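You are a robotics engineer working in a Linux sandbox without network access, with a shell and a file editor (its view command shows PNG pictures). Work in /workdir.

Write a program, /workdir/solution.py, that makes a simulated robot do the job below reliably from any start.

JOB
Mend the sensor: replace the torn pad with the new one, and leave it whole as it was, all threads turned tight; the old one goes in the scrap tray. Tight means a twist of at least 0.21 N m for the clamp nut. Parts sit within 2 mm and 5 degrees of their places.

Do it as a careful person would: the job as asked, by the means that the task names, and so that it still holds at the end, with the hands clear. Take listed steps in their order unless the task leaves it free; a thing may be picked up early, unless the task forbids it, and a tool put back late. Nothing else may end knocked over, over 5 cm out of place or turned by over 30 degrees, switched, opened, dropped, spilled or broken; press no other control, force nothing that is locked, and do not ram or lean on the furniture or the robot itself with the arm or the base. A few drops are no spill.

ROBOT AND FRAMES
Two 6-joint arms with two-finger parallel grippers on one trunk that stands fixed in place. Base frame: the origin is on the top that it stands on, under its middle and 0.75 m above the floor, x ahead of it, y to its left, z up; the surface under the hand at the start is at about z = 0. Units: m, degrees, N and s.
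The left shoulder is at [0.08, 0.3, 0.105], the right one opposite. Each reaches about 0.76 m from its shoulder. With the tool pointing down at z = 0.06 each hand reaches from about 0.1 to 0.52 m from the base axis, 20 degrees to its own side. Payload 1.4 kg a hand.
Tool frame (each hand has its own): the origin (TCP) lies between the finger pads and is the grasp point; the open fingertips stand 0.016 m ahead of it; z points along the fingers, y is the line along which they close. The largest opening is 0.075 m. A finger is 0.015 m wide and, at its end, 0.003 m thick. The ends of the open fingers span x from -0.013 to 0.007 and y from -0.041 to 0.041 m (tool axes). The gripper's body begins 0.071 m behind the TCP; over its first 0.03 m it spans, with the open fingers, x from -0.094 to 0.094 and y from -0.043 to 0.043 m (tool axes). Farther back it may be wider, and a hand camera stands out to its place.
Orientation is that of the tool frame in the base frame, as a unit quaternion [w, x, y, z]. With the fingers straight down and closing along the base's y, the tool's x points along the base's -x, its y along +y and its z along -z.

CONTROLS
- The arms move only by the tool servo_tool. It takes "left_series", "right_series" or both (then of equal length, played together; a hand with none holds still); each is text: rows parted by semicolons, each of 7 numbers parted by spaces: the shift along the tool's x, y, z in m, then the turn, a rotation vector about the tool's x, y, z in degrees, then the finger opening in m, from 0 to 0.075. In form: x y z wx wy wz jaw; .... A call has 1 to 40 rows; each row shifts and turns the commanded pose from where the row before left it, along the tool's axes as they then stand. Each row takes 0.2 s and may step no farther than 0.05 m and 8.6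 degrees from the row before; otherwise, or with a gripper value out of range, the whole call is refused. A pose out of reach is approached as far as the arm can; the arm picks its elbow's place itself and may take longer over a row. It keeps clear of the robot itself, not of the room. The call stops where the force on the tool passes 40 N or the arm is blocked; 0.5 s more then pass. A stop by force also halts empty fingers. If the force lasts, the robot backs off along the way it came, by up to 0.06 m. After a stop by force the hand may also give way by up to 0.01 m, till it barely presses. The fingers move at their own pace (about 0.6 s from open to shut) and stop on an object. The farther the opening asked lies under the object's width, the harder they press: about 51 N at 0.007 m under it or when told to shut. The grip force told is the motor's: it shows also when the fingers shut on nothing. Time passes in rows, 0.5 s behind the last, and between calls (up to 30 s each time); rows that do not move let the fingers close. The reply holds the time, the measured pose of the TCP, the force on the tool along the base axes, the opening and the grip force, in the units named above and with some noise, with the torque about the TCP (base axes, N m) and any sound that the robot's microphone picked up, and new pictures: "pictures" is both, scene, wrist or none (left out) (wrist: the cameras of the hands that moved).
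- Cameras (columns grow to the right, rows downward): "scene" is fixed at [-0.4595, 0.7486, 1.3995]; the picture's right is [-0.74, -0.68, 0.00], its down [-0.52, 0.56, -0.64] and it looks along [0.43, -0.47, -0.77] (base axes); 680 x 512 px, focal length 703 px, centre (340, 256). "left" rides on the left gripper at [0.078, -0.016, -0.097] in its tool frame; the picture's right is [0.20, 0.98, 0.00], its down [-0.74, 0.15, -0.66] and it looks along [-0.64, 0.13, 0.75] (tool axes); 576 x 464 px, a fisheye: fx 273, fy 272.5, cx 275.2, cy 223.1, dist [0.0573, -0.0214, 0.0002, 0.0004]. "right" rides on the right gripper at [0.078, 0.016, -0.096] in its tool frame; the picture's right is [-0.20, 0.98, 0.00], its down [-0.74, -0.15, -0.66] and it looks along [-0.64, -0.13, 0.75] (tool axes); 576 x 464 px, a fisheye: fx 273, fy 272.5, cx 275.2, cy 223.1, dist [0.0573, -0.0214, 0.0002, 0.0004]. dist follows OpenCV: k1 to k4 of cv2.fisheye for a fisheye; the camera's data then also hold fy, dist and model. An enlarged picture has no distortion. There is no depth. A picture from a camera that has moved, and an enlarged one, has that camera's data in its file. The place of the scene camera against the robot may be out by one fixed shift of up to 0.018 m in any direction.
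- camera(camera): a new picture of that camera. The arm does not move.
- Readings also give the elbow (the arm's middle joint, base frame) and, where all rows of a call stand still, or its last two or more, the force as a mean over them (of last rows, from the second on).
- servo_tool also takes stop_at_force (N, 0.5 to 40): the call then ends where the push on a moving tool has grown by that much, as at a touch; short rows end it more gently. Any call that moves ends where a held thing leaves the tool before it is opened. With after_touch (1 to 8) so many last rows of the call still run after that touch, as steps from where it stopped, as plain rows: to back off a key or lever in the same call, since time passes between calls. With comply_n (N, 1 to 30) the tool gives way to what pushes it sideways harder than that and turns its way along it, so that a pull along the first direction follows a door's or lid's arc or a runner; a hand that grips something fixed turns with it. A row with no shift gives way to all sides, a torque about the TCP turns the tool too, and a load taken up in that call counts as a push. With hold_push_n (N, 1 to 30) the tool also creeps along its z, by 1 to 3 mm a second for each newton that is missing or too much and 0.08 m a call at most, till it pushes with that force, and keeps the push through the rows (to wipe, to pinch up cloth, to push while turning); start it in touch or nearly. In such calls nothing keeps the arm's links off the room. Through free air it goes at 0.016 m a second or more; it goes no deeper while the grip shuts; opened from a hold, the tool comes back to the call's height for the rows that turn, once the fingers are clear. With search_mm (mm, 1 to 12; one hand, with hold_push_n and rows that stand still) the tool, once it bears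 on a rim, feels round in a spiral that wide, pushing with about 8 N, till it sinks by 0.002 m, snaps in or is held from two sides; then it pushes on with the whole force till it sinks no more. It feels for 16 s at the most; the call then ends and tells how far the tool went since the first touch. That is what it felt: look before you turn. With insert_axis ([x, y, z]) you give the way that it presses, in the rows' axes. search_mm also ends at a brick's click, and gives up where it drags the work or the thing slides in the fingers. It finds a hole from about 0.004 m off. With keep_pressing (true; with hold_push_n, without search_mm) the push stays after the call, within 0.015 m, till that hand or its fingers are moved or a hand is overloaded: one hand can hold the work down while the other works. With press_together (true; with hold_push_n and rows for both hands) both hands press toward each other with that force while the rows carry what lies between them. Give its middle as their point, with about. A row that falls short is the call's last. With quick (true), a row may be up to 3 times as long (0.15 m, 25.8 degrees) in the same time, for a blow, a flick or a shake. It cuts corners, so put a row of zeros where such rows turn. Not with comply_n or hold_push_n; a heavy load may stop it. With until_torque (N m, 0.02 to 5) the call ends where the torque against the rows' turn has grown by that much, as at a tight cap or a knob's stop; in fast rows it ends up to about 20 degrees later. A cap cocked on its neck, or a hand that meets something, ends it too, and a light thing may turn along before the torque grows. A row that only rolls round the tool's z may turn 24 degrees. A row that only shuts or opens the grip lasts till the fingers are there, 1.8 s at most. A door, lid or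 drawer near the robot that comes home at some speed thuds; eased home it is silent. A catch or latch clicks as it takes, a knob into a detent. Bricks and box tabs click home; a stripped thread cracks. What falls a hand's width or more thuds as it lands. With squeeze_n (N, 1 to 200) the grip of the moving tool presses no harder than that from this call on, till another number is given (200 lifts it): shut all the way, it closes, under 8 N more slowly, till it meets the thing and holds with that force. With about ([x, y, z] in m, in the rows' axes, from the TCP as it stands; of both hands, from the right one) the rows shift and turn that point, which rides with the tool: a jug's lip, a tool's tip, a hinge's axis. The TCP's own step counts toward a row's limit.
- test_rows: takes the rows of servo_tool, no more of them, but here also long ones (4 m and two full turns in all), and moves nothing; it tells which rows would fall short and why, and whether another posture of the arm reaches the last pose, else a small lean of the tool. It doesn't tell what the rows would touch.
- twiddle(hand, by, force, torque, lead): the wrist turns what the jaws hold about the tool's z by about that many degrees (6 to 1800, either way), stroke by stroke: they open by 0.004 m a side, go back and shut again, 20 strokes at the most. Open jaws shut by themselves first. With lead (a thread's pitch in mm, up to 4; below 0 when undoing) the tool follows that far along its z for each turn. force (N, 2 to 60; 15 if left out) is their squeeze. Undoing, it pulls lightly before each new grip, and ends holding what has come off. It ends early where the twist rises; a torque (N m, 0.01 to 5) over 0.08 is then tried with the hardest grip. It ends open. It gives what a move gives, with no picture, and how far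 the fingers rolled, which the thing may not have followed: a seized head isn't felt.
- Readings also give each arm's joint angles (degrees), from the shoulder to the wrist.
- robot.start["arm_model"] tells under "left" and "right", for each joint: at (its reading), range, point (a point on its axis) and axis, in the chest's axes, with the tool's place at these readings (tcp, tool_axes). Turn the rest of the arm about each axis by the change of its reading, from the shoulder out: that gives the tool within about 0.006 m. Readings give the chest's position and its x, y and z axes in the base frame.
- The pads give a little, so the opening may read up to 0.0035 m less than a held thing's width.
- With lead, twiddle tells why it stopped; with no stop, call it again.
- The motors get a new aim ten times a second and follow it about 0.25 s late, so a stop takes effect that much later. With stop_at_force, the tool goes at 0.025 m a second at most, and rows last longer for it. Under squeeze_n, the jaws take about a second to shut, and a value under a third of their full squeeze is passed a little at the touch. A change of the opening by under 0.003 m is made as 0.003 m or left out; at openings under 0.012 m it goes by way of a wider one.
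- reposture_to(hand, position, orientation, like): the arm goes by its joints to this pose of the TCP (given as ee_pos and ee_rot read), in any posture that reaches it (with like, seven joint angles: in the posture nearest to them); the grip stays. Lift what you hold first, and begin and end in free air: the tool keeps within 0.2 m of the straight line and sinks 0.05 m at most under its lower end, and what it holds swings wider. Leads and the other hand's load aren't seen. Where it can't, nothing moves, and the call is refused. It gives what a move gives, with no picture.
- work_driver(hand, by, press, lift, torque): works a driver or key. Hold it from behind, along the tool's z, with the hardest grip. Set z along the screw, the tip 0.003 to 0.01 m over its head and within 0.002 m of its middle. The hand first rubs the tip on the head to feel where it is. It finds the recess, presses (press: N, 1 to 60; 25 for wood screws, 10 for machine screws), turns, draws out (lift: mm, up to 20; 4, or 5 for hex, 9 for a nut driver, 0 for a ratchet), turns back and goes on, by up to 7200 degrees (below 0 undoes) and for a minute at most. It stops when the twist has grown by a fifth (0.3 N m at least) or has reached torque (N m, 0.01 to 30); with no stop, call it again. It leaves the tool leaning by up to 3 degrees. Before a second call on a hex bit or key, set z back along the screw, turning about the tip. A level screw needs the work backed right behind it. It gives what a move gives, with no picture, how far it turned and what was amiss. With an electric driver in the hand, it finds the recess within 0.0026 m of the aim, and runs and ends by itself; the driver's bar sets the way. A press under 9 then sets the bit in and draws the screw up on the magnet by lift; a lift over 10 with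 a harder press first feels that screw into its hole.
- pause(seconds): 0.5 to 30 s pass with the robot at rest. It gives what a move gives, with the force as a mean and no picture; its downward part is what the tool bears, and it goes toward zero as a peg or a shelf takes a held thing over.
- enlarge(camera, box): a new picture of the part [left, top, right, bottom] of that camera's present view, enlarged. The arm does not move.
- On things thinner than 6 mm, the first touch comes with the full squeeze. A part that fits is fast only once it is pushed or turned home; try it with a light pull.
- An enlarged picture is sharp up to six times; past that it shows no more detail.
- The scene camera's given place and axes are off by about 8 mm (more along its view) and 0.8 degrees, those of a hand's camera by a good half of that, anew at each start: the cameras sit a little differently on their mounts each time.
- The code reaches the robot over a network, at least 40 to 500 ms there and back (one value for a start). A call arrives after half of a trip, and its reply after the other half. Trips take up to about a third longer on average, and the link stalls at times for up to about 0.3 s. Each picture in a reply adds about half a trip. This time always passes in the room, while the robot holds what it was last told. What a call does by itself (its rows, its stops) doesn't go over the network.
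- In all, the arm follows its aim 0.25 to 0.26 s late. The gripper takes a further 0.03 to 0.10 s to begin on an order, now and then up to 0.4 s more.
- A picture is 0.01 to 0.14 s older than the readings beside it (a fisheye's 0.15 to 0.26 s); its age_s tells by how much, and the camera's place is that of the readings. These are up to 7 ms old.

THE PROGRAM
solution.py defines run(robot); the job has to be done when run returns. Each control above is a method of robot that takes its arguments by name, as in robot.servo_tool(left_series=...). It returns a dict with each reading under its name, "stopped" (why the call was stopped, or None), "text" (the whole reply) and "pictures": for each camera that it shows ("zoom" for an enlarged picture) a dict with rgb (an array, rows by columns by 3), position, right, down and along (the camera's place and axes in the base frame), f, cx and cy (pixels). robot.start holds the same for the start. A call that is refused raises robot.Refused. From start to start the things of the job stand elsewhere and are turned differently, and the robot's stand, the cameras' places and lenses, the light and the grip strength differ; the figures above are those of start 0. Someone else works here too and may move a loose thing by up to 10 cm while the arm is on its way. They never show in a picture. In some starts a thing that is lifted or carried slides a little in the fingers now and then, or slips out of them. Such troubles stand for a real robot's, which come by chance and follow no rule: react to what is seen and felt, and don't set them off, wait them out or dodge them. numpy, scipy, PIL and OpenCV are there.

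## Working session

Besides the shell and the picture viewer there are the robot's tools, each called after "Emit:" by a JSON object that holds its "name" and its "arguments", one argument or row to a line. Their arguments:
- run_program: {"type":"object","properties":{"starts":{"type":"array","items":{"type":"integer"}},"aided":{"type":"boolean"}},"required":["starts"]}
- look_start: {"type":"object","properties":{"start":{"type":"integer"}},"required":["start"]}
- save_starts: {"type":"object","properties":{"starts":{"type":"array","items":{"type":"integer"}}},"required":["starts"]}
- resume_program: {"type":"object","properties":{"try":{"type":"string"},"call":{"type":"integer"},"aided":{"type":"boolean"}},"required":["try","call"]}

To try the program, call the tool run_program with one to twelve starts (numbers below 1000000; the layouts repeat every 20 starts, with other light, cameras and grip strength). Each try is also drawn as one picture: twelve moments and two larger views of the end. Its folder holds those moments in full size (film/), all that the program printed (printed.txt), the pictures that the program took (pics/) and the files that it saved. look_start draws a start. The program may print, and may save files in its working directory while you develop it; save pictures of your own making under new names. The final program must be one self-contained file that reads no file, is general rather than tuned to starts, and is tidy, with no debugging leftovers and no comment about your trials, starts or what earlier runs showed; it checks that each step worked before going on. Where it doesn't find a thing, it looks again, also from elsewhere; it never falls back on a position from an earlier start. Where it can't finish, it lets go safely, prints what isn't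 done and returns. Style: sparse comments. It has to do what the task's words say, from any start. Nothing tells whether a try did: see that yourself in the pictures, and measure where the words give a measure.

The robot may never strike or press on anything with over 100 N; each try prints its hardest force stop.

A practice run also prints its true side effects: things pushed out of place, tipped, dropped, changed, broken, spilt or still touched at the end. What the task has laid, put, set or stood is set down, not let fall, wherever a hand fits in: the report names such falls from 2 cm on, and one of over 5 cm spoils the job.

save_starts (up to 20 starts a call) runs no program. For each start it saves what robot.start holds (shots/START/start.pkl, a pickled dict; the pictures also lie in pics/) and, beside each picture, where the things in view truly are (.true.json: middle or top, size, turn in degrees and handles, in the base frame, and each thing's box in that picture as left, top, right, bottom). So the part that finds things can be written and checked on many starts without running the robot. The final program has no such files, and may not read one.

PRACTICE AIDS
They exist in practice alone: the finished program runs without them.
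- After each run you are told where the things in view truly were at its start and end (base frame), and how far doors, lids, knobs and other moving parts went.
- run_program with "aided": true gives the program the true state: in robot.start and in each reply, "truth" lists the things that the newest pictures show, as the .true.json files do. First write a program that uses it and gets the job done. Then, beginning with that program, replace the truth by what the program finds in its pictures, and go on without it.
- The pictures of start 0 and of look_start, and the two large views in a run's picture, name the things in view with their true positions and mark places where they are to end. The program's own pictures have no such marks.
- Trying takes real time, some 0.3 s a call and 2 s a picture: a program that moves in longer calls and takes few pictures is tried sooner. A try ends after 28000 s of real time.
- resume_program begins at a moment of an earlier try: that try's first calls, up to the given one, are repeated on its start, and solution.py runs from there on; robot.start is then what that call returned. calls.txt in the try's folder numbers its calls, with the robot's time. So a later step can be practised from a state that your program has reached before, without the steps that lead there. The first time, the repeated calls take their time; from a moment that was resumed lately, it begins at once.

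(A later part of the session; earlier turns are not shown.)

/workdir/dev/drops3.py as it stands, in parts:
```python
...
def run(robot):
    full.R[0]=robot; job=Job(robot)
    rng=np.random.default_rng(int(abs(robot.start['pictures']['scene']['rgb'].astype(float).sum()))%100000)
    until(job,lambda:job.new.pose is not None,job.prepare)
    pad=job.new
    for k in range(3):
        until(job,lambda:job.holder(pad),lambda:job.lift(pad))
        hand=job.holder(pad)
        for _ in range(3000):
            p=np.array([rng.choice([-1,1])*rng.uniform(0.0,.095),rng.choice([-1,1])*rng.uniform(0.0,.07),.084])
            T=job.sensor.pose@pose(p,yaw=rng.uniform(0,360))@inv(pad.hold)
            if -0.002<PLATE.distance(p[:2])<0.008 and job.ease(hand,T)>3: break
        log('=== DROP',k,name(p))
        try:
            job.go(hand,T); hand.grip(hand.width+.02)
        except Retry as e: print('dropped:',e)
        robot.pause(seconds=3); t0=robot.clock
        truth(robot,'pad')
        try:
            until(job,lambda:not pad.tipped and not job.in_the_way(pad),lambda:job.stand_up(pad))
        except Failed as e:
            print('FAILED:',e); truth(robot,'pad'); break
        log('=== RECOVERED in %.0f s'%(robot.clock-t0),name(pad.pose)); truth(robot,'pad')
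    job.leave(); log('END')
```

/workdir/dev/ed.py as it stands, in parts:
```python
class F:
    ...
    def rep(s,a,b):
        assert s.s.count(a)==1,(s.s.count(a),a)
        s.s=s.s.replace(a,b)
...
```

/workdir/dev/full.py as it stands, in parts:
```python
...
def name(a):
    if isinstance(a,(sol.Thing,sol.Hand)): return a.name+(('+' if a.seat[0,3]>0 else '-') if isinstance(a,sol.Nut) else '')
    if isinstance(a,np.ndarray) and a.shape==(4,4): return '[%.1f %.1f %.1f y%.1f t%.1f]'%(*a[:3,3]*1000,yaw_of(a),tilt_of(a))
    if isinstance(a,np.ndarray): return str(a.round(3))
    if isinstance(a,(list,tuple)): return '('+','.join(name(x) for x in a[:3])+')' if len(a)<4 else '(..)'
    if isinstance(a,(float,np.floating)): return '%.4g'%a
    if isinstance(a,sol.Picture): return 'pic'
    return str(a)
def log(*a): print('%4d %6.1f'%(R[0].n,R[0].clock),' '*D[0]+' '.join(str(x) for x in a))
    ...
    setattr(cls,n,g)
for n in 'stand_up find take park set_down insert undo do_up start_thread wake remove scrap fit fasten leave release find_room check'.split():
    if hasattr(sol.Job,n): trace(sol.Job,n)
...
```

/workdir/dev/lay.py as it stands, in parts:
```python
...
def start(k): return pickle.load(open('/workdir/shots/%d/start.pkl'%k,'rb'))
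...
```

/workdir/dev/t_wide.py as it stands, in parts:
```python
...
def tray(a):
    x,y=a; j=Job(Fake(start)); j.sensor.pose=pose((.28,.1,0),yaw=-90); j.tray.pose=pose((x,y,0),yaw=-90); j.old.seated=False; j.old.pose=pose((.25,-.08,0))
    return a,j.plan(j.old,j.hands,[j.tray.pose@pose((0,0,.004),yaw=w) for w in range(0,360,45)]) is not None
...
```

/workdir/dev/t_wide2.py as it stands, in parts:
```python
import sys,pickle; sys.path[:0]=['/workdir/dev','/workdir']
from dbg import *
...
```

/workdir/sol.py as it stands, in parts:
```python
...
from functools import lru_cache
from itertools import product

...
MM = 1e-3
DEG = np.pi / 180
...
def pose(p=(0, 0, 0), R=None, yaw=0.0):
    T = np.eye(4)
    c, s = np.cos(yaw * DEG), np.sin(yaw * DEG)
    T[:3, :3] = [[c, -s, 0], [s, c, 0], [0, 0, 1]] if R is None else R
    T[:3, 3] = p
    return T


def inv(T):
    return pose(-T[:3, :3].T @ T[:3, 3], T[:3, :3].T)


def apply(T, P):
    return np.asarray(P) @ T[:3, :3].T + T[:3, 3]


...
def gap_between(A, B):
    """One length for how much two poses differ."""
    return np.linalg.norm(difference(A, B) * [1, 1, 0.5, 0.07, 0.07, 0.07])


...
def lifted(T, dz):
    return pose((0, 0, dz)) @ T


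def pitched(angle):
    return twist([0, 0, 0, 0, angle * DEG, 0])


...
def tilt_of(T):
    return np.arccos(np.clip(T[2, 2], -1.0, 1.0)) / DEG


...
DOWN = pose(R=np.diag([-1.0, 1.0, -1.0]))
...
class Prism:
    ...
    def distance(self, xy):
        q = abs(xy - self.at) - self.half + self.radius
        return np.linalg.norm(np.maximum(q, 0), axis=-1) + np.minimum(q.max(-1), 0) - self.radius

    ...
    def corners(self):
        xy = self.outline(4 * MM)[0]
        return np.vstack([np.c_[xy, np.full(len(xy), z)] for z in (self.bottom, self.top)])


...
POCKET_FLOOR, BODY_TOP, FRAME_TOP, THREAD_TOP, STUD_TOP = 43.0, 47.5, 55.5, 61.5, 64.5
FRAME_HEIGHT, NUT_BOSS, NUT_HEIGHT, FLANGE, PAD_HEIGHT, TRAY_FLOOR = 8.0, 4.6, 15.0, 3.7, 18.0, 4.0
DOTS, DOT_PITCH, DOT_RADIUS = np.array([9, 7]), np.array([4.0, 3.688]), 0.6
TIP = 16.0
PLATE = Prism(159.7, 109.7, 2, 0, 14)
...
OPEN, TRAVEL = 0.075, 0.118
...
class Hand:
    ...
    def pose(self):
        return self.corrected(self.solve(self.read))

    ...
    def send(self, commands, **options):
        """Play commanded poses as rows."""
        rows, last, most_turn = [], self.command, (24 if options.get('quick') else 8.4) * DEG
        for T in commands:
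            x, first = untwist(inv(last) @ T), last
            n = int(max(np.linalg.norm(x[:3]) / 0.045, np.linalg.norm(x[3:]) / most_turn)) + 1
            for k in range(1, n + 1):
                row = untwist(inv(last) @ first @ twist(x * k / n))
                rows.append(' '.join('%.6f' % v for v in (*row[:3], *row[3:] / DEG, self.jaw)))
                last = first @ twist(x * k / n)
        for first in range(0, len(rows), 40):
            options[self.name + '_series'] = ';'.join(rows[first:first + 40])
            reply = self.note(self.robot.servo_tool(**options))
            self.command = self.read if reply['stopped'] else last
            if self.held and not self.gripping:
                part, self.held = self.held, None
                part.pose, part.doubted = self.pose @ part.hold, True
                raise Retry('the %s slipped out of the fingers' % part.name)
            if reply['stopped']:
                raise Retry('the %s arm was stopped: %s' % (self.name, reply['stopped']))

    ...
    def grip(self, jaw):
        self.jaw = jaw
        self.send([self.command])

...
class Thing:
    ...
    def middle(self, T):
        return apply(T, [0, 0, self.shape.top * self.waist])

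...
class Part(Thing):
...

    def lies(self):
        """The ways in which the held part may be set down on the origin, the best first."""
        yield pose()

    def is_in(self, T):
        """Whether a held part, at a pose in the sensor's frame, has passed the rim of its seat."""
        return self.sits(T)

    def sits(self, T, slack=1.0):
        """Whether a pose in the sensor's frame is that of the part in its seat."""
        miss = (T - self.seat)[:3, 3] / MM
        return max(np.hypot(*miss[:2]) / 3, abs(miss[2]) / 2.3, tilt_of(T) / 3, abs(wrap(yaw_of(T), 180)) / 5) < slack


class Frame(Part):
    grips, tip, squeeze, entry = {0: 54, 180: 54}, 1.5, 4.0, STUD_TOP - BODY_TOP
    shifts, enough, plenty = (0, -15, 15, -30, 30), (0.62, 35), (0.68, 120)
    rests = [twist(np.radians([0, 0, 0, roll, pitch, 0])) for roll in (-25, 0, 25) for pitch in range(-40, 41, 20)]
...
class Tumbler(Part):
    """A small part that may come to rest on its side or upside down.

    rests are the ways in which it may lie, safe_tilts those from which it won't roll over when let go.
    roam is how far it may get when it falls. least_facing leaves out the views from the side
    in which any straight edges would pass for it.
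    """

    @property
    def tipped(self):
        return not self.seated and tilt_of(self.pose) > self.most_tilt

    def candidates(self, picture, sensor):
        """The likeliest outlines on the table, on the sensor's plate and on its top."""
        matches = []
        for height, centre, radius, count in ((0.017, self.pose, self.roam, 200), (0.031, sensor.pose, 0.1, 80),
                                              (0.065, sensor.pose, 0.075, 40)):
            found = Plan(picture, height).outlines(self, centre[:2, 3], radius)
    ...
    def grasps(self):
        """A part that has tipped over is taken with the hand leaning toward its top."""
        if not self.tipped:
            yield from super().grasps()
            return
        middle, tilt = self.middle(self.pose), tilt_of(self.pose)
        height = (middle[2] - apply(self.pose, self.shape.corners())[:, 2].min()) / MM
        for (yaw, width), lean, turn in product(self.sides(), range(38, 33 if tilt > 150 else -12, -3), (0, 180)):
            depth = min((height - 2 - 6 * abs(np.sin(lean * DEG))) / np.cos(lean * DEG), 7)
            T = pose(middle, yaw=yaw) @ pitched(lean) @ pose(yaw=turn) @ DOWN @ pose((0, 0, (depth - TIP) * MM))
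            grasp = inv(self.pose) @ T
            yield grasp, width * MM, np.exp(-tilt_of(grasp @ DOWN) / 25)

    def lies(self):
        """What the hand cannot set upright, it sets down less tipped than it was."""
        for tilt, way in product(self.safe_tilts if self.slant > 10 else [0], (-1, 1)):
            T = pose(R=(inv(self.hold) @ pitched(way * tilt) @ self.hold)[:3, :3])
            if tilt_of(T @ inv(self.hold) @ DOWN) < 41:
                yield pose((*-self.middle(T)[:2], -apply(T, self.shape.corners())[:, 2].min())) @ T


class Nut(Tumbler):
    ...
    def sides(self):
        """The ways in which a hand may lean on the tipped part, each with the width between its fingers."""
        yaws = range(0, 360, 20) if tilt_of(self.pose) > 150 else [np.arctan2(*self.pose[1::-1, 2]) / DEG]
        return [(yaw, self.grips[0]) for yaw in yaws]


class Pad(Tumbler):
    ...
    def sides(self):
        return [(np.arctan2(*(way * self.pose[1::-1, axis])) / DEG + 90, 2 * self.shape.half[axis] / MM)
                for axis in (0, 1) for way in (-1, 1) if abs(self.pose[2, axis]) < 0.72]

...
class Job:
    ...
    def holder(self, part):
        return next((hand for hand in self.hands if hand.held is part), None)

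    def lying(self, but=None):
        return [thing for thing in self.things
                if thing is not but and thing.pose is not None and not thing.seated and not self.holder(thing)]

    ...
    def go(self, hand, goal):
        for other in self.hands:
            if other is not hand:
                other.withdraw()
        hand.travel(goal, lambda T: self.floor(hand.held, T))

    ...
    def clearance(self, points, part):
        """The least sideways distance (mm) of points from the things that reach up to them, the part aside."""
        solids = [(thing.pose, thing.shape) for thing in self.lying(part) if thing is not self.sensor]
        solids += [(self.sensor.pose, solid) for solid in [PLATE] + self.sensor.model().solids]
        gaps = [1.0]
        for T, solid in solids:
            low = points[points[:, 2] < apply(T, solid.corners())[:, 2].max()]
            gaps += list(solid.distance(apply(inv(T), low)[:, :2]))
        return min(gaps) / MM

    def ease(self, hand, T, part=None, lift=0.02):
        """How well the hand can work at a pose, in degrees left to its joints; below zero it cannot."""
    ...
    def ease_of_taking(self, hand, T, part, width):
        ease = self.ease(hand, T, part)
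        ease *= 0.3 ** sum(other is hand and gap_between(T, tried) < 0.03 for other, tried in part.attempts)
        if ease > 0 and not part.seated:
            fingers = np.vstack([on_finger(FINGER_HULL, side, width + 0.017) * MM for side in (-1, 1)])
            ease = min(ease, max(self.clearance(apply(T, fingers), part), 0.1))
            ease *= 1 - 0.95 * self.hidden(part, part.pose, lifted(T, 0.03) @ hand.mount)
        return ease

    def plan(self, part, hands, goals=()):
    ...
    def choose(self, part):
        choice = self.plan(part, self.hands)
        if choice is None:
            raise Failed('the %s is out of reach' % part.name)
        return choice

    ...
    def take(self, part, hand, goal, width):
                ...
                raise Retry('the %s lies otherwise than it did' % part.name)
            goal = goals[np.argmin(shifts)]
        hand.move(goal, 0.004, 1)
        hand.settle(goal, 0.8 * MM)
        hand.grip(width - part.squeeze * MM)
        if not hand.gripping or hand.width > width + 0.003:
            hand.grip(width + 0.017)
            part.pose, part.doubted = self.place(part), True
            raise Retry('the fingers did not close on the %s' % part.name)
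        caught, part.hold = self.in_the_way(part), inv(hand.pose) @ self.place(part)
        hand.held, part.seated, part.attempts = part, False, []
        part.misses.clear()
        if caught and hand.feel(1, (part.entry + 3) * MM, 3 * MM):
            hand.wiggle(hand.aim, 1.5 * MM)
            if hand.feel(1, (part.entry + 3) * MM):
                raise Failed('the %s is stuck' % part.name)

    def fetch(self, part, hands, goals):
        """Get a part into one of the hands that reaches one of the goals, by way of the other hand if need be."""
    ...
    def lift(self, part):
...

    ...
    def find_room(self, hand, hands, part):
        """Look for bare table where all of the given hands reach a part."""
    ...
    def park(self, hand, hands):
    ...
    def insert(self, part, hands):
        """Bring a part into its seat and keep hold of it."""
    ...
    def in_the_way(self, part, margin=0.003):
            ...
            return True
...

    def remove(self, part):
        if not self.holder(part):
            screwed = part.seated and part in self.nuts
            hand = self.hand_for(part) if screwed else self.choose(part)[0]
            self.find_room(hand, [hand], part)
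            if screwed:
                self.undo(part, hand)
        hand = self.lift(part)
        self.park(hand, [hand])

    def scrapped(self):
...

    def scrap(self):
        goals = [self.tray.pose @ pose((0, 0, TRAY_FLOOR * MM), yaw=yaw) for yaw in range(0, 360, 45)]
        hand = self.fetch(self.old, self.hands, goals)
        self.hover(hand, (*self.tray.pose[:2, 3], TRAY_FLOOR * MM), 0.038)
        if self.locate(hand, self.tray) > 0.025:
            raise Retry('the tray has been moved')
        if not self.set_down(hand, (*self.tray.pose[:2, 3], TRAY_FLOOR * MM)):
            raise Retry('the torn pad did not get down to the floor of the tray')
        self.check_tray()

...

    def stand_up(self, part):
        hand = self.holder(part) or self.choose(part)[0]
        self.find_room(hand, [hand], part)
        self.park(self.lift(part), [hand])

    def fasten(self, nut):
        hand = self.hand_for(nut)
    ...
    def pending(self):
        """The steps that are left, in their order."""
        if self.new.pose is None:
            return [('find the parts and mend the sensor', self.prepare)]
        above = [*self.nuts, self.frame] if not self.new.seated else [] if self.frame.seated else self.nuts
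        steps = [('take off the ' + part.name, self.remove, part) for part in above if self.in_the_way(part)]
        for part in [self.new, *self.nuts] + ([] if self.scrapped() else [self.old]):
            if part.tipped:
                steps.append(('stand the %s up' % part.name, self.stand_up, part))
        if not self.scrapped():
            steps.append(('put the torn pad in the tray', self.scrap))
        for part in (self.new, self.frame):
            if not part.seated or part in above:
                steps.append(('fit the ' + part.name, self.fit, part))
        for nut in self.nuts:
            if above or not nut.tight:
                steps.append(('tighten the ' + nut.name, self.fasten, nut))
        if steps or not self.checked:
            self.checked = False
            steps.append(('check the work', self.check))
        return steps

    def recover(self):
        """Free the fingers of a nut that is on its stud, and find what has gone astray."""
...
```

```bash
cd /workdir; cat > /tmp/e.py <<'E'
import sys; sys.path.insert(0,'/workdir/dev')
from ed import F
with F('50_things.py') as f:
    f.rep('''    def lies(self):
        """The ways in which the held part may be set down on the origin, the best first."""
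        yield pose()
''','''    def lies(self):
        """The ways in which the held part may be set down on the origin, the best first."""
        yield pose()

    def resting(self, T):
        """The part turned as at T and lying on the origin."""
        T = pose(R=T[:3, :3])
        return pose((*-self.middle(T)[:2], -apply(T, self.shape.corners())[:, 2].min())) @ T

    def lies_on(self, other):
        """Whether it has come to lie on top of another loose thing."""
        ways = np.array([[np.cos(a), np.sin(a), 0] for a in np.arange(72) * 5 * DEG]).T
        mine, its = (apply(thing.pose, thing.shape.corners()) @ ways for thing in (self, other))
        up = next((thing.pose[:3, 2] for thing in (self, other) if isinstance(thing, Frame)), [0, 0, 1])
        higher = isinstance(other, Tray) or (self.middle(self.pose) - other.middle(other.pose)) @ up > 0
        return higher and (mine.max(0) - its.min(0)).min() > 3 * MM
''')
    f.rep('''            T = pose(R=(inv(self.hold) @ pitched(way * tilt) @ self.hold)[:3, :3])
            if tilt_of(T @ inv(self.hold) @ DOWN) < 41:
                yield pose((*-self.middle(T)[:2], -apply(T, self.shape.corners())[:, 2].min())) @ T
''','''            T = self.resting(inv(self.hold) @ pitched(way * tilt) @ self.hold)
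            if tilt_of(T @ inv(self.hold) @ DOWN) < 41:
                yield T
''')
    f.rep('''    in which any straight edges would pass for it.
    """

''','''    in which any straight edges would pass for it.
    """
    torn = False

''')
    f.rep('''"""A part that has tipped over is taken with the hand leaning toward its top."""''','''"""A part that has tipped over and is still needed is taken with the hand leaning toward its top."""''')
    f.rep('''        for (yaw, width), lean, turn in product(self.sides(), range(38, 33 if tilt > 150 else -12, -3), (0, 180)):
''','''        leans = range(38, 33 if tilt > 150 and not self.torn else -12, -3)
        for (yaw, width), lean, turn in product(self.sides(), leans, (0, 180)):
''')
    f.rep('''np.exp(-tilt_of(grasp @ DOWN) / 25)''','''np.exp(-tilt_of((T if self.torn else grasp) @ DOWN) / 25)''')
with F('60_job.py') as f:
    f.rep('''            gaps += list(solid.distance(apply(inv(T), low)[:, :2]))
''','''            gap = solid.distance(apply(inv(T), low)[:, :2])
            gaps += list(np.maximum(gap, -gap - TRAY_WALL * MM) if solid is self.tray.shape else gap)
''')
    f.rep('''        ease *= 0.3 ** sum(other is hand and gap_between(T, tried) < 0.03 for other, tried in part.attempts)
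''','')
    f.rep('''lifted(T, 0.03) @ hand.mount)
        return ease
''','''lifted(T, 0.03) @ hand.mount)
        return ease * 0.3 ** sum(other is hand and gap_between(T, tried) < 0.03 for other, tried in part.attempts)
''')
    f.rep('''    def scrap(self):
        goals = [self.tray.pose @ pose((0, 0, TRAY_FLOOR * MM), yaw=yaw) for yaw in range(0, 360, 45)]
        hand = self.fetch(self.old, self.hands, goals)
''','''    def scrap(self, pad):
        lies = [pose(), pad.resting(pad.pose)] if pad.tipped else [pose()]
        floor = lifted(self.tray.pose, TRAY_FLOOR * MM)
        hand = self.fetch(pad, self.hands, [floor @ pose(yaw=yaw) @ lie for lie in lies for yaw in range(0, 360, 45)])
''')
    f.rep('''    def stand_up(self, part):
        hand = self.holder(part) or self.choose(part)[0]
        self.find_room(hand, [hand], part)
        self.park(self.lift(part), [hand])

''','')
    f.rep('''    def remove(self, part):
''','''    def piled(self):
        """The parts that have come to lie on others or, save the torn pad, in the tray; the topmost first."""
        loose = self.lying(self.sensor)
        pairs = [(part, other) for part, other in permutations(loose, 2)
                 if part is not self.tray and (part, other) != (self.old, self.tray) and part.lies_on(other)]
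        return sorted((part for part, _ in pairs), key=lambda part: any(part is other for _, other in pairs))

    def set_aside(self, part):
''')
    f.rep('''        steps = [('take off the ' + part.name, self.remove, part) for part in above if self.in_the_way(part)]
        for part in [self.new, *self.nuts] + ([] if self.scrapped() else [self.old]):
            if part.tipped:
                steps.append(('stand the %s up' % part.name, self.stand_up, part))
        if not self.scrapped():
            steps.append(('put the torn pad in the tray', self.scrap))
''','''        steps = [('lay the %s on the table' % part.name, self.set_aside, part) for part in self.piled()]
        steps += [('take off the ' + part.name, self.set_aside, part) for part in above if self.in_the_way(part)]
        steps += [('stand the %s up' % part.name, self.set_aside, part) for part in (self.new, *self.nuts) if part.tipped]
        if not self.scrapped():
            steps.append(('put the torn pad in the tray', self.scrap, self.old))
''')
    f.rep('''            steps.append(('check the work', self.check))
        return steps
''','''            steps.append(('check the work', self.check))
        held = [hand.held for hand in self.hands if hand.held and hand.held not in steps[0]]
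        return [('put down the ' + part.name, self.set_aside, part) for part in held] + steps
''')
with F('10_geometry.py') as f:
    f.rep('from itertools import product','from itertools import permutations, product')
with F('30_models.py') as f:
    f.rep('''FRAME_HEIGHT, NUT_BOSS, NUT_HEIGHT, FLANGE, PAD_HEIGHT, TRAY_FLOOR = 8.0, 4.6, 15.0, 3.7, 18.0, 4.0
''','''FRAME_HEIGHT, NUT_BOSS, NUT_HEIGHT, FLANGE, PAD_HEIGHT = 8.0, 4.6, 15.0, 3.7, 18.0
TRAY_FLOOR, TRAY_WALL = 4.0, 6.0
''')
E
python /tmp/e.py; dev/build.sh; awk 'length>120' sol.py; grep -n "def tilt_of" -A3 src/10*; grep -n "^DOWN" src/*; grep -n "def lifted" -A3 src/10*; cat dev/drops.py | head -30; cat dev/harness.py | head -60
```

```text
        steps += [('stand the %s up' % part.name, self.set_aside, part) for part in (self.new, *self.nuts) if part.tipped]
81:def tilt_of(T):
82-    return np.arccos(np.clip(T[2, 2], -1.0, 1.0)) / DEG
83-
84-
src/10_geometry.py:98:DOWN = pose(R=np.diag([-1.0, 1.0, -1.0]))
69:def lifted(T, dz):
70-    return pose((0, 0, dz)) @ T
71-
72-
"""Dev only: lets go of a nut on purpose, in many ways, and has the program recover it."""
import sol, full, numpy as np
from full import log, name, trace
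from sol import *
trace(Job,'hover',False,lambda s,a,r:'tool '+name(a[0].aim@DOWN))
def truth(robot,job,hand):
    r=robot.camera(camera='scene')
    log('TRUTH',[(t['centre'],t['tilt']) for t in r.get('truth',[]) if t['name']=='clamp nut'])
def until(job,done,step):
    for k in range(16):
        try:
            job.recover()
            if done(): return
            step()
        except Retry as e: print('Looking again:',e)
    raise Failed('too many')
def run(robot):
    full.R[0]=robot; job=Job(robot)
    rng=np.random.default_rng(int(abs(robot.start['pictures']['scene']['rgb'].astype(float).sum()))%100000)
    until(job,lambda:job.new.pose is not None,job.prepare)
    nut=job.nuts[rng.integers(2)]
    until(job,lambda:not job.in_the_way(nut),lambda:job.remove(nut))
    for k in range(5):
        kind=['sensor','table'][k%2]; lean=rng.choice([0,0,15]) if kind=='sensor' else rng.choice([-36,36])
        log('=== DROP',k,kind,lean)
        def take():
            if kind=='table':
                for hand in job.nearest(job.hands,nut.pose):
                    Ts=[pose(nut.middle(nut.pose),yaw=y)@pitched(lean)@DOWN@pose((0,0,(4-TIP)*MM)) for y in range(0,360,20)]
                    e=[job.ease_of_taking(hand,T,nut,.0275) for T in Ts]
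"""Dev only: wraps the robot, logs every call and reply, sends prints to a file; can replay an earlier log."""
import pickle, sys, time, traceback, cv2, numpy as np, contextlib
def pack(r):
    o=dict(r); o['pictures']={}
    for k,p in (r.get('pictures') or {}).items():
        q=dict(p); q['rgb']=cv2.imencode('.png',np.ascontiguousarray(p['rgb']),[cv2.IMWRITE_PNG_COMPRESSION,1])[1]; o['pictures'][k]=q
    return o
def load(d):
    out=[]
    with open(d+'/log.pkl','rb') as f:
        while True:
            try: n,kw,r=pickle.load(f)
            except EOFError: break
            for p in r.get('pictures',{}).values(): p['rgb']=cv2.imdecode(p['rgb'],1)
            out.append((n,kw,r))
    return out
class Ended(BaseException): pass
class Proxy:
    def __init__(s,robot,script=()):
        s._r=robot; s._script=script; s.start=script[0][2] if script else robot.start
        s.Refused=robot.Refused if robot else ValueError; s._f=open('log.pkl','wb') if robot else None; s.n=0; s.clock=0
        s._log('start',{},s.start)
    def _log(s,n,kw,r):
        if s._f: pickle.dump((n,kw,pack(r)),s._f); s._f.flush()
    def __getattr__(s,n):
        def g(**kw):
            if s.n+1<len(s._script):
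                name,_,r=s._script[s.n+1]
                assert name==n,'replay differs at call %d: %s for %s'%(s.n+1,n,name)
                if s.n+2==len(s._script): print('--- live from here')
            elif s._r is None: raise Ended
            else: r=getattr(s._r,n)(**kw)
            s.n+=1; s.clock=r.get('clock',s.clock); s._log(n,kw,r); return r
        return g
def go(robot,fn,replay=None,upto=None):
    with open('out.txt','w',buffering=1) as f, contextlib.redirect_stdout(f):
        t=time.time()
        try: fn(Proxy(robot,load('/workdir/runs/'+replay)[:upto+1] if replay else ()))
        except Exception: traceback.print_exc(file=f); print('CRASH',file=sys.stderr)
        print('real %.0f s'%(time.time()-t))
```

```bash
cd /workdir; cat > /tmp/e.py <<'E'
import sys; sys.path.insert(0,'/workdir/dev')
from ed import F
with F('60_job.py') as f:
    f.rep('''        steps += [('stand the %s up' % part.name, self.set_aside, part) for part in (self.new, *self.nuts) if part.tipped]
''','''        steps += [('stand up the ' + part.name, self.set_aside, part) for part in (self.new, *self.nuts) if part.tipped]
''')
E
python /tmp/e.py; dev/build.sh; awk 'length>120' sol.py
sed -i "s/'stand_up find take/'set_aside find take/" dev/full.py; sed -i 's/job.remove(/job.set_aside(/; s/job.stand_up(/job.set_aside(/' dev/drops*.py
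cat > dev/drops4.py <<'E'
"""Dev only: the real job, but parts are let go over the tray and over each other."""
import sol, full, numpy as np
from full import log, name
from sol import *
rng=[None]; LEFT={}
def truth(robot,what):
    r=robot.camera(camera='scene'); what={'new pad':'pad'}.get(what,what)
    log('TRUTH',[(t['name'],t['centre'],t['tilt']) for t in r.get('truth',[]) if t['name'] in (what,'scrap tray')])
def drop(job,hand,targets):
    part=hand.held; r=rng[0]
    for kind in targets:
        for _ in range(400):
            if kind=='tray': base,p,z=job.tray.pose,[r.uniform(-.075,.075),r.uniform(-.06,.06),0],0.042
            elif kind=='frame':
                if job.frame.seated or job.holder(job.frame): break
                base,p,z=job.frame.pose,[r.uniform(-.055,.055),r.uniform(-.025,.025),0],0.042
            elif kind=='nut':
                nuts=[n for n in job.nuts if n in job.lying()]
                if not nuts: break
                base,p,z=nuts[r.integers(len(nuts))].pose,[r.uniform(-.02,.02),r.uniform(-.02,.02),0],0.042
            else:
                base,p,z=job.sensor.pose,[r.uniform(-.095,.095),r.uniform(-.07,.07),0],0.084
                if not -0.002<PLATE.distance(np.array(p[:2]))<0.008: continue
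            T=pose((*apply(base,p)[:2],z),yaw=r.uniform(0,360))@inv(part.hold)
            if job.ease(hand,T)>3:
                log('=== DROP',part.name,'on',kind,name(T@part.hold))
                job.go(hand,T)
                try: hand.grip(min(hand.width+0.015,OPEN))
                finally: hand.robot.pause(seconds=2); truth(hand.robot,part.name)
_hover=Job.hover
def hover(job,hand,point,height):
    part=hand.held; key=part.name
    if LEFT.get(key) and part.slant<10: drop(job,hand,LEFT[key].pop(0))
    return _hover(job,hand,point,height)
Job.hover=hover
_seats=Job.seats
def seats(job,part):
    if part.name=='new pad' and LEFT.get('x'):
        LEFT['x']=0; n=job.nuts[rng[0].integers(2)]
        drop(job,job.lift(n),['frame','tray'])
    return _seats(job,part)
Job.seats=seats
def run(robot):
    r=rng[0]=np.random.default_rng(int(abs(robot.start['pictures']['scene']['rgb'].astype(float).sum()))%100000)
    LEFT.update({'clamp nut':[['tray'],['nut']][:1],'clamp frame':[['tray','nut'],['nut']],'torn pad':[['frame'],['edge'],['edge']],'x':1})
    full.run(robot)
E
dev/stub.sh drops4; cat dev/ov.sh
```

```text
#!/bin/bash
# overview of runs: dev/ov.sh 027
for d in /workdir/runs/$1_*; do echo "== $(basename $d)"; grep -E "===|TRUTH|Looking|FAILED|Error|Gave|CRASH|mended|While" $d/out.txt | sed -E 's/^ *([0-9]+) +[0-9.]+ +/\1 /; s/Looking again: //; s/the new pad//; s/=== //; s/ is not where it was/ lost/; s/\[[-0-9. ]+y[^]]*\]//; s/DROP ([0-9]).*/DROP \1/' | cut -c1-100 | tr '\n' ';'; echo; done
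```

Emit:
{"name": "run_program", "arguments": {
  "starts": [132,124,126,129,135,130],
  "aided": true
}}

```text
start 132: the program ran to its end; ended at 1887 s after 1061 calls; force stops 0; side effects: none; picture: runs/034_start132/film.png
truly, at the start (base frame, m): touch sensor middle [0.164, -0.037, 0.032], turned -60.0 degrees; pad middle [0.272, 0.297, 0.017], turned 62.0 degrees; clamp frame middle [0.164, -0.037, 0.052], turned -60.0 degrees; clamp nut middle [0.141, 0.003, 0.063], turned -60.0 degrees; clamp nut middle [0.187, -0.077, 0.063], turned -60.0 degrees; torn pad middle [0.164, -0.037, 0.052], turned -60.0 degrees; scrap top [0.315, -0.282, 0.004], turned -94.0 degrees; scrap tray middle [0.315, -0.282, 0.013], turned -94.0 degrees; small white box middle [0.481, 0.401, 0.034], turned -90.0 degrees; kitting board middle [0.263, 0.225, 0.004], turned -99.0 degrees; violet test lamp middle [0.436, -0.536, 0.042], turned 142.0 degrees; test lamp switch middle [0.417, -0.561, 0.03], turned to 7.0 degrees (shut -7.0, open 7.0); leaflet middle [0.509, -0.014, 0.133], turned -92.0 degrees; mailer box lid middle [0.74, -0.097, 0.075], turned to -0.0 degrees (shut 0.0, open 125.0); tracker power switch middle [0.445, -0.7, 0.051], turned to -7.0 degrees (shut -7.0, open 7.0); blue marker box middle [0.665, -0.62, 0.034], turned -102.0 degrees
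truly, at the end (base frame, m): touch sensor middle [0.163, -0.037, 0.032], turned -60.0 degrees; pad middle [0.164, -0.037, 0.052], turned -60.0 degrees; clamp frame middle [0.164, -0.037, 0.052], turned -60.0 degrees; clamp nut middle [0.298, -0.053, 0.008], turned -3.0 degrees; clamp nut middle [0.262, -0.355, 0.012], turned 77.0 degrees; torn pad middle [0.261, -0.414, 0.013], turned -27.0 degrees; scrap top [0.259, -0.414, 0.004], turned -118.0 degrees; scrap tray middle [0.259, -0.414, 0.013], turned -118.0 degrees; test lamp switch middle [0.417, -0.561, 0.03], turned to 7.0 degrees (shut -7.0, open 7.0); kitting board middle [0.263, 0.225, 0.004], turned -99.0 degrees; violet test lamp middle [0.436, -0.536, 0.042], turned 142.0 degrees; small white box middle [0.481, 0.401, 0.034], turned -90.0 degrees; grey lead middle [0.076, -0.644, 0.011]; grey plug middle [-0.022, -0.62, 0.015], turned -90.0 degrees; tracker power switch middle [0.445, -0.7, 0.051], turned to -7.0 degrees (shut -7.0, open 7.0); grey plug middle [-0.022, -0.668, 0.015], turned -90.0 degrees
truly, parts that move: test lamp switch turns from -7 (shut) to 7 (open) degrees: 7 at the start, 7 to 7 on the way, 7 at the end; mailer box lid turns from 0 (shut) to 125 (open) degrees: -0 at the start, -0 to -0 on the way, -0 at the end; tracker power switch turns from -7 (shut) to 7 (open) degrees: -7 at the start, -7 to -7 on the way, -7 at the end; table scale tare button slides from 0 (shut) to 2 (open) mm: -0 at the start, -0 to -0 on the way, -0 at the end; log key slides from 0 (shut) to 5 (open) mm: -0 at the start, -0 to -0 on the way, -0 at the end

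start 124: the program ran to its end; ended at 1426 s after 826 calls; force stops 0; side effects: none; picture: runs/034_start124/film.png
truly, at the start (base frame, m): touch sensor middle [0.214, 0.164, 0.032], turned -100.0 degrees; pad middle [0.311, 0.461, 0.009], turned -9.0 degrees; clamp frame middle [0.214, 0.164, 0.052], turned -100.0 degrees; clamp nut middle [0.222, 0.21, 0.063], turned -100.0 degrees; clamp nut middle [0.206, 0.119, 0.063], turned -100.0 degrees; torn pad middle [0.214, 0.164, 0.052], turned -100.0 degrees; scrap top [0.322, -0.265, 0.004], turned -83.0 degrees; kitting board middle [0.385, 0.35, 0.004], turned -107.0 degrees; scrap tray middle [0.322, -0.265, 0.013], turned -83.0 degrees; small white box middle [0.531, 0.451, 0.034], turned -90.0 degrees; violet test lamp middle [0.486, -0.486, 0.042], turned 142.0 degrees; test lamp switch middle [0.467, -0.511, 0.03], turned to 7.0 degrees (shut -7.0, open 7.0); leaflet middle [0.539, -0.023, 0.133], turned -95.0 degrees; tracker power switch middle [0.495, -0.65, 0.051], turned to -7.0 degrees (shut -7.0, open 7.0); log key middle [0.495, -0.7, 0.048], slid to -0.0 (shut 0.0, open 0.005)
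truly, at the end (base frame, m): touch sensor middle [0.214, 0.164, 0.032], turned -100.0 degrees; pad middle [0.213, 0.164, 0.052], turned -100.0 degrees; clamp frame middle [0.213, 0.164, 0.051], turned -100.0 degrees; clamp nut middle [0.221, 0.21, 0.063], turned 126.0 degrees; clamp nut middle [0.206, 0.119, 0.063], turned 143.0 degrees; torn pad middle [0.322, -0.267, 0.013], turned -178.0 degrees; scrap top [0.322, -0.265, 0.004], turned -83.0 degrees; grey lead middle [0.126, -0.594, 0.011]; scrap tray middle [0.322, -0.265, 0.013], turned -83.0 degrees; kitting board middle [0.385, 0.35, 0.004], turned -107.0 degrees; grey plug middle [0.028, -0.57, 0.015], turned -90.0 degrees; violet test lamp middle [0.486, -0.486, 0.042], turned 142.0 degrees; grey plug middle [0.028, -0.618, 0.015], turned -90.0 degrees; yellow lead middle [0.125, -0.688, 0.011]; table scale tare button middle [0.244, 0.72, 0.019], slid to -0.0 (shut 0.0, open 0.002); yellow plug middle [0.028, -0.664, 0.015], turned -90.0 degrees
truly, parts that move: test lamp switch turns from -7 (shut) to 7 (open) degrees: 7 at the start, 7 to 7 on the way, 7 at the end; tracker power switch turns from -7 (shut) to 7 (open) degrees: -7 at the start, -7 to -7 on the way, -7 at the end; log key slides from 0 (shut) to 5 (open) mm: -0 at the start, -0 to -0 on the way, -0 at the end; calibration key slides from 0 (shut) to 5 (open) mm: -0 at the start, -0 to -0 on the way, -0 at the end; table scale tare button slides from 0 (shut) to 2 (open) mm: -0 at the start, -0 to -0 on the way, -0 at the end

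start 126: the program ran to its end; ended at 1890 s after 661 calls; force stops 0; side effects: ts torn was dropped, not set down; picture: runs/034_start126/film.png
truly, at the start (base frame, m): touch sensor middle [0.319, -0.09, 0.032], turned -130.0 degrees; pad middle [0.415, 0.252, 0.017], turned -113.0 degrees; clamp frame middle [0.319, -0.09, 0.052], turned -130.0 degrees; clamp nut middle [0.349, -0.054, 0.063], turned -130.0 degrees; clamp nut middle [0.29, -0.125, 0.063], turned -130.0 degrees; torn pad middle [0.319, -0.09, 0.052], turned -130.0 degrees; scrap top [0.319, -0.322, 0.004], turned -66.0 degrees; scrap tray middle [0.319, -0.322, 0.013], turned -66.0 degrees; kitting board middle [0.384, 0.197, 0.004], turned -79.0 degrees; small white box middle [0.531, 0.351, 0.034], turned -90.0 degrees; leaflet middle [0.547, -0.122, 0.133], turned -85.0 degrees; violet test lamp middle [0.486, -0.586, 0.042], turned 142.0 degrees; test lamp switch middle [0.467, -0.611, 0.03], turned to 7.0 degrees (shut -7.0, open 7.0); table scale middle [0.33, 0.675, 0.009], turned -90.0 degrees; mailer box lid middle [0.79, -0.147, 0.075], turned to -0.0 degrees (shut 0.0, open 125.0)
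truly, at the end (base frame, m): touch sensor middle [0.319, -0.09, 0.032], turned -130.0 degrees; pad middle [0.415, 0.252, 0.017], turned -113.0 degrees; clamp frame middle [0.149, -0.166, 0.004], turned 148.0 degrees; clamp nut middle [0.196, -0.074, 0.008], turned 172.0 degrees; clamp nut middle [0.172, -0.014, 0.008], turned -165.0 degrees; torn pad middle [0.22, -0.186, 0.021], turned 65.0 degrees; scrap top [0.292, -0.318, 0.004], turned -74.0 degrees; scrap tray middle [0.292, -0.318, 0.013], turned -74.0 degrees; table scale tare button middle [0.244, 0.62, 0.019], slid to -0.0 (shut 0.0, open 0.002); grey lead middle [0.126, -0.694, 0.011]; table scale middle [0.33, 0.675, 0.009], turned -90.0 degrees; grey plug middle [0.028, -0.67, 0.015], turned -90.0 degrees; kitting board middle [0.384, 0.197, 0.004], turned -79.0 degrees; test lamp switch middle [0.467, -0.611, 0.03], turned to 7.0 degrees (shut -7.0, open 7.0); violet test lamp middle [0.486, -0.586, 0.042], turned 142.0 degrees; small white box middle [0.531, 0.351, 0.034], turned -90.0 degrees
truly, parts that move: test lamp switch turns from -7 (shut) to 7 (open) degrees: 7 at the start, 7 to 7 on the way, 7 at the end; mailer box lid turns from 0 (shut) to 125 (open) degrees: -0 at the start, -0 to -0 on the way, -0 at the end; table scale tare button slides from 0 (shut) to 2 (open) mm: -0 at the start, -0 to -0 on the way, -0 at the end; tracker power switch turns from -7 (shut) to 7 (open) degrees: -7 at the start, -7 to -7 on the way, -7 at the end; log key slides from 0 (shut) to 5 (open) mm: -0 at the start, -0 to -0 on the way, -0 at the end

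start 129: the program ran to its end; ended at 2766 s after 1065 calls; force stops 0; side effects: none; picture: runs/034_start129/film.png
truly, at the start (base frame, m): touch sensor middle [0.215, -0.018, 0.032], turned -131.0 degrees; pad middle [0.273, 0.138, 0.009], turned 25.0 degrees; clamp frame middle [0.215, -0.018, 0.052], turned -131.0 degrees; clamp nut middle [0.245, 0.016, 0.063], turned -131.0 degrees; clamp nut middle [0.185, -0.053, 0.063], turned -131.0 degrees; torn pad middle [0.215, -0.018, 0.052], turned -131.0 degrees; scrap top [0.258, -0.347, 0.004], turned -95.0 degrees; small white box middle [0.481, 0.351, 0.034], turned -90.0 degrees; kitting board middle [0.295, 0.286, 0.004], turned -111.0 degrees; leaflet middle [0.504, -0.055, 0.133], turned -93.0 degrees; scrap tray middle [0.258, -0.347, 0.013], turned -95.0 degrees; mailer box lid middle [0.74, -0.147, 0.075], turned to -0.0 degrees (shut 0.0, open 125.0); violet test lamp middle [0.436, -0.586, 0.042], turned 142.0 degrees; large mailer box middle [0.772, -0.148, 0.041], turned -91.0 degrees; test lamp switch middle [0.417, -0.611, 0.03], turned to 7.0 degrees (shut -7.0, open 7.0); table scale middle [0.28, 0.675, 0.009], turned -90.0 degrees
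truly, at the end (base frame, m): touch sensor middle [0.216, -0.019, 0.032], turned -131.0 degrees; pad middle [0.216, -0.019, 0.052], turned 49.0 degrees; clamp frame middle [0.216, -0.018, 0.051], turned -131.0 degrees; clamp nut middle [0.246, 0.016, 0.063], turned 104.0 degrees; clamp nut middle [0.186, -0.053, 0.063], turned 149.0 degrees; torn pad middle [0.286, -0.098, 0.022], turned 115.0 degrees; scrap top [0.283, -0.097, 0.013], turned -41.0 degrees; kitting board middle [0.295, 0.286, 0.004], turned -111.0 degrees; table scale tare button middle [0.194, 0.62, 0.019], slid to -0.0 (shut 0.0, open 0.002); table scale middle [0.28, 0.675, 0.009], turned -90.0 degrees; test lamp switch middle [0.417, -0.611, 0.03], turned to 7.0 degrees (shut -7.0, open 7.0); violet test lamp middle [0.436, -0.586, 0.042], turned 142.0 degrees; small white box middle [0.481, 0.351, 0.034], turned -90.0 degrees; grey lead middle [0.076, -0.694, 0.011]; scrap tray middle [0.284, -0.098, 0.021], turned -41.0 degrees; grey plug middle [-0.022, -0.67, 0.015], turned -90.0 degrees
truly, parts that move: mailer box lid turns from 0 (shut) to 125 (open) degrees: -0 at the start, -0 to -0 on the way, -0 at the end; test lamp switch turns from -7 (shut) to 7 (open) degrees: 7 at the start, 7 to 7 on the way, 7 at the end; table scale tare button slides from 0 (shut) to 2 (open) mm: -0 at the start, -0 to -0 on the way, -0 at the end; tracker power switch turns from -7 (shut) to 7 (open) degrees: -7 at the start, -7 to -7 on the way, -7 at the end; log key slides from 0 (shut) to 5 (open) mm: -0 at the start, -0 to -0 on the way, -0 at the end

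start 135: the program ran to its end; ended at 1729 s after 598 calls; force stops 0; side effects: ts torn was dropped, not set down; picture: runs/034_start135/film.png
truly, at the start (base frame, m): touch sensor middle [0.235, 0.011, 0.032], turned -65.0 degrees; pad middle [0.287, 0.405, 0.016], turned -14.0 degrees; clamp frame middle [0.235, 0.012, 0.052], turned -65.0 degrees; clamp nut middle [0.216, 0.053, 0.063], turned -65.0 degrees; clamp nut middle [0.254, -0.03, 0.063], turned -65.0 degrees; torn pad middle [0.235, 0.011, 0.052], turned -65.0 degrees; scrap top [0.325, -0.217, 0.004], turned -103.0 degrees; scrap tray middle [0.325, -0.217, 0.013], turned -103.0 degrees; kitting board middle [0.254, 0.312, 0.004], turned -68.0 degrees; leaflet middle [0.494, 0.122, 0.133], turned -92.0 degrees; small white box middle [0.481, 0.451, 0.034], turned -90.0 degrees; violet test lamp middle [0.436, -0.486, 0.042], turned 142.0 degrees; test lamp switch middle [0.417, -0.511, 0.03], turned to 7.0 degrees (shut -7.0, open 7.0); tracker power switch middle [0.445, -0.65, 0.051], turned to -7.0 degrees (shut -7.0, open 7.0); blue marker box middle [0.665, -0.57, 0.034], turned -102.0 degrees; log key middle [0.445, -0.7, 0.048], slid to -0.0 (shut 0.0, open 0.005)
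truly, at the end (base frame, m): touch sensor middle [0.235, 0.012, 0.032], turned -65.0 degrees; pad middle [0.287, 0.405, 0.016], turned -14.0 degrees; clamp frame middle [0.144, -0.099, 0.004], turned -116.0 degrees; clamp nut middle [0.355, 0.122, 0.008], turned 168.0 degrees; clamp nut middle [0.223, -0.146, 0.008], turned -127.0 degrees; torn pad middle [0.248, -0.117, 0.017], turned 125.0 degrees; scrap top [0.325, -0.217, 0.004], turned -103.0 degrees; kitting board middle [0.254, 0.312, 0.004], turned -68.0 degrees; test lamp switch middle [0.417, -0.511, 0.03], turned to 7.0 degrees (shut -7.0, open 7.0); grey lead middle [0.076, -0.594, 0.011]; violet test lamp middle [0.436, -0.486, 0.042], turned 142.0 degrees; small white box middle [0.481, 0.451, 0.034], turned -90.0 degrees; scrap tray middle [0.325, -0.217, 0.013], turned -103.0 degrees; grey plug middle [-0.022, -0.57, 0.015], turned -90.0 degrees; yellow lead middle [0.075, -0.688, 0.011]; grey plug middle [-0.022, -0.618, 0.015], turned -90.0 degrees
truly, parts that move: test lamp switch turns from -7 (shut) to 7 (open) degrees: 7 at the start, 7 to 7 on the way, 7 at the end; tracker power switch turns from -7 (shut) to 7 (open) degrees: -7 at the start, -7 to -7 on the way, -7 at the end; log key slides from 0 (shut) to 5 (open) mm: -0 at the start, -0 to -0 on the way, -0 at the end; table scale tare button slides from 0 (shut) to 2 (open) mm: -0 at the start, -0 to -0 on the way, -0 at the end; mailer box lid turns from 0 (shut) to 125 (open) degrees: -0 at the start, -0 to -0 on the way, -0 at the end; calibration key slides from 0 (shut) to 5 (open) mm: -0 at the start, -0 to -0 on the way, -0 at the end

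start 130: the program ran to its end; ended at 2253 s after 1029 calls; force stops 0; side effects: none; picture: runs/034_start130/film.png
truly, at the start (base frame, m): touch sensor middle [0.279, 0.006, 0.032], turned -32.0 degrees; pad middle [0.278, 0.362, 0.017], turned -130.0 degrees; clamp frame middle [0.279, 0.006, 0.052], turned -32.0 degrees; clamp nut middle [0.24, 0.03, 0.063], turned -32.0 degrees; clamp nut middle [0.318, -0.018, 0.063], turned -32.0 degrees; torn pad middle [0.279, 0.006, 0.052], turned -32.0 degrees; scrap top [0.346, -0.21, 0.004], turned -106.0 degrees; kitting board middle [0.294, 0.311, 0.004], turned -124.0 degrees; scrap tray middle [0.346, -0.21, 0.013], turned -106.0 degrees; small white box middle [0.481, 0.451, 0.034], turned -90.0 degrees; leaflet middle [0.519, 0.127, 0.133], turned -91.0 degrees; violet test lamp middle [0.436, -0.486, 0.042], turned 142.0 degrees; test lamp switch middle [0.417, -0.511, 0.03], turned to 7.0 degrees (shut -7.0, open 7.0); tracker power switch middle [0.445, -0.65, 0.051], turned to -7.0 degrees (shut -7.0, open 7.0); blue marker box middle [0.665, -0.57, 0.034], turned -102.0 degrees; log key middle [0.445, -0.7, 0.048], slid to -0.0 (shut 0.0, open 0.005)
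truly, at the end (base frame, m): touch sensor middle [0.279, 0.006, 0.032], turned -32.0 degrees; pad middle [0.28, 0.006, 0.052], turned 148.0 degrees; clamp frame middle [0.28, 0.006, 0.051], turned -32.0 degrees; clamp nut middle [0.24, 0.03, 0.063], turned -97.0 degrees; clamp nut middle [0.318, -0.019, 0.063], turned -45.0 degrees; torn pad middle [0.357, -0.205, 0.013], turned -89.0 degrees; scrap top [0.357, -0.203, 0.004], turned -105.0 degrees; kitting board middle [0.294, 0.311, 0.004], turned -124.0 degrees; test lamp switch middle [0.417, -0.511, 0.03], turned to 7.0 degrees (shut -7.0, open 7.0); violet test lamp middle [0.436, -0.486, 0.042], turned 142.0 degrees; grey lead middle [0.076, -0.594, 0.011]; small white box middle [0.481, 0.451, 0.034], turned -90.0 degrees; scrap tray middle [0.357, -0.203, 0.013], turned -105.0 degrees; tracker power switch middle [0.445, -0.65, 0.051], turned to -7.0 degrees (shut -7.0, open 7.0); grey plug middle [-0.022, -0.57, 0.015], turned -90.0 degrees; yellow lead middle [0.075, -0.688, 0.011]
truly, parts that move: test lamp switch turns from -7 (shut) to 7 (open) degrees: 7 at the start, 7 to 7 on the way, 7 at the end; tracker power switch turns from -7 (shut) to 7 (open) degrees: -7 at the start, -7 to -7 on the way, -7 at the end; log key slides from 0 (shut) to 5 (open) mm: -0 at the start, -0 to -0 on the way, -0 at the end; table scale tare button slides from 0 (shut) to 2 (open) mm: -0 at the start, -0 to -0 on the way, -0 at the end; mailer box lid turns from 0 (shut) to 125 (open) degrees: -0 at the start, -0 to -0 on the way, -0 at the end
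```

```bash
cd /workdir; for d in runs/034_*; do echo "== $(basename $d)"; grep -E "===|Looking|FAILED|Error|Gave|CRASH|mended|While" $d/out.txt | sed -E 's/^ *([0-9]+) +[0-9.]+ +/\1 /; s/Looking again: //; s/=== //; s/ is not where it was/ lost/; s/\[[-0-9. ]+y[^]]*\]//; s/the clamp //; s/ slipped out of the fingers/ slip/; s/the fingers did not close on/noclose/' | cut -c1-110 | uniq -c | sed -E 's/^ +1 //; s/^ +//' | tr '\n' ';'; echo; done
```

```text
== 034_start124
267 DROP clamp frame on nut ;frame slip;291 DROP clamp frame on nut ;frame slip;406 DROP clamp nut on frame ;nut slip;the left hand met something;nut lies otherwise than it did;the new pad lost;The sensor is mended.;
== 034_start126
107 DROP clamp nut on tray ;nut slip;2 the right hand met something;noclose nut;312 DROP clamp frame on tray ;frame slip;333 DROP clamp frame on nut ;frame slip;frame lost;406 DROP torn pad on frame ;the torn pad slip;427 DROP torn pad on edge ;the torn pad slip;452 DROP torn pad on edge ;the torn pad slip;Gave up: the torn pad is nowhere to be seen. Not done: put the torn pad in the tray, fit the new pad, fit fram;
== 034_start129
261 DROP clamp frame on tray ;2 frame slip;306 DROP torn pad on frame ;the torn pad slip;326 DROP torn pad on edge ;the torn pad slip;nut slip;2 frame does not go in;nut does not go in;the scrap tray lost;the torn pad lost;Gave up: the torn pad is nowhere to be seen. Not done: put the torn pad in the tray, check the work.;
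== 034_start130
107 DROP clamp nut on tray ;nut slip;255 DROP clamp frame on tray ;frame slip;279 DROP clamp frame on nut ;frame slip;nut lost;noclose nut;463 DROP torn pad on frame ;the torn pad slip;482 DROP torn pad on edge ;the torn pad slip;the torn pad lost;the torn pad lies otherwise than it did;526 DROP torn pad on edge ;the torn pad slip;594 DROP clamp nut on frame ;nut slip;The sensor is mended.;
== 034_start132
112 DROP clamp nut on tray ;nut slip;378 DROP clamp frame on tray ;frame slip;434 DROP torn pad on frame ;the torn pad slip;455 DROP torn pad on edge ;the torn pad slip;479 DROP torn pad on edge ;the torn pad slip;the tray has been moved;577 DROP clamp nut on frame ;nut slip;14 nut does not go in;Gave up: a step went wrong again and again. Not done: tighten nut, tighten the clamp nut, check the work.;
== 034_start135
111 DROP clamp nut on tray ;nut slip;282 DROP clamp frame on tray ;frame slip;301 DROP clamp frame on nut ;frame slip;361 DROP torn pad on frame ;the torn pad slip;381 DROP torn pad on edge ;the torn pad slip;Gave up: the torn pad is nowhere to be seen. Not done: put the torn pad in the tray, fit the new pad, fit fram;
```

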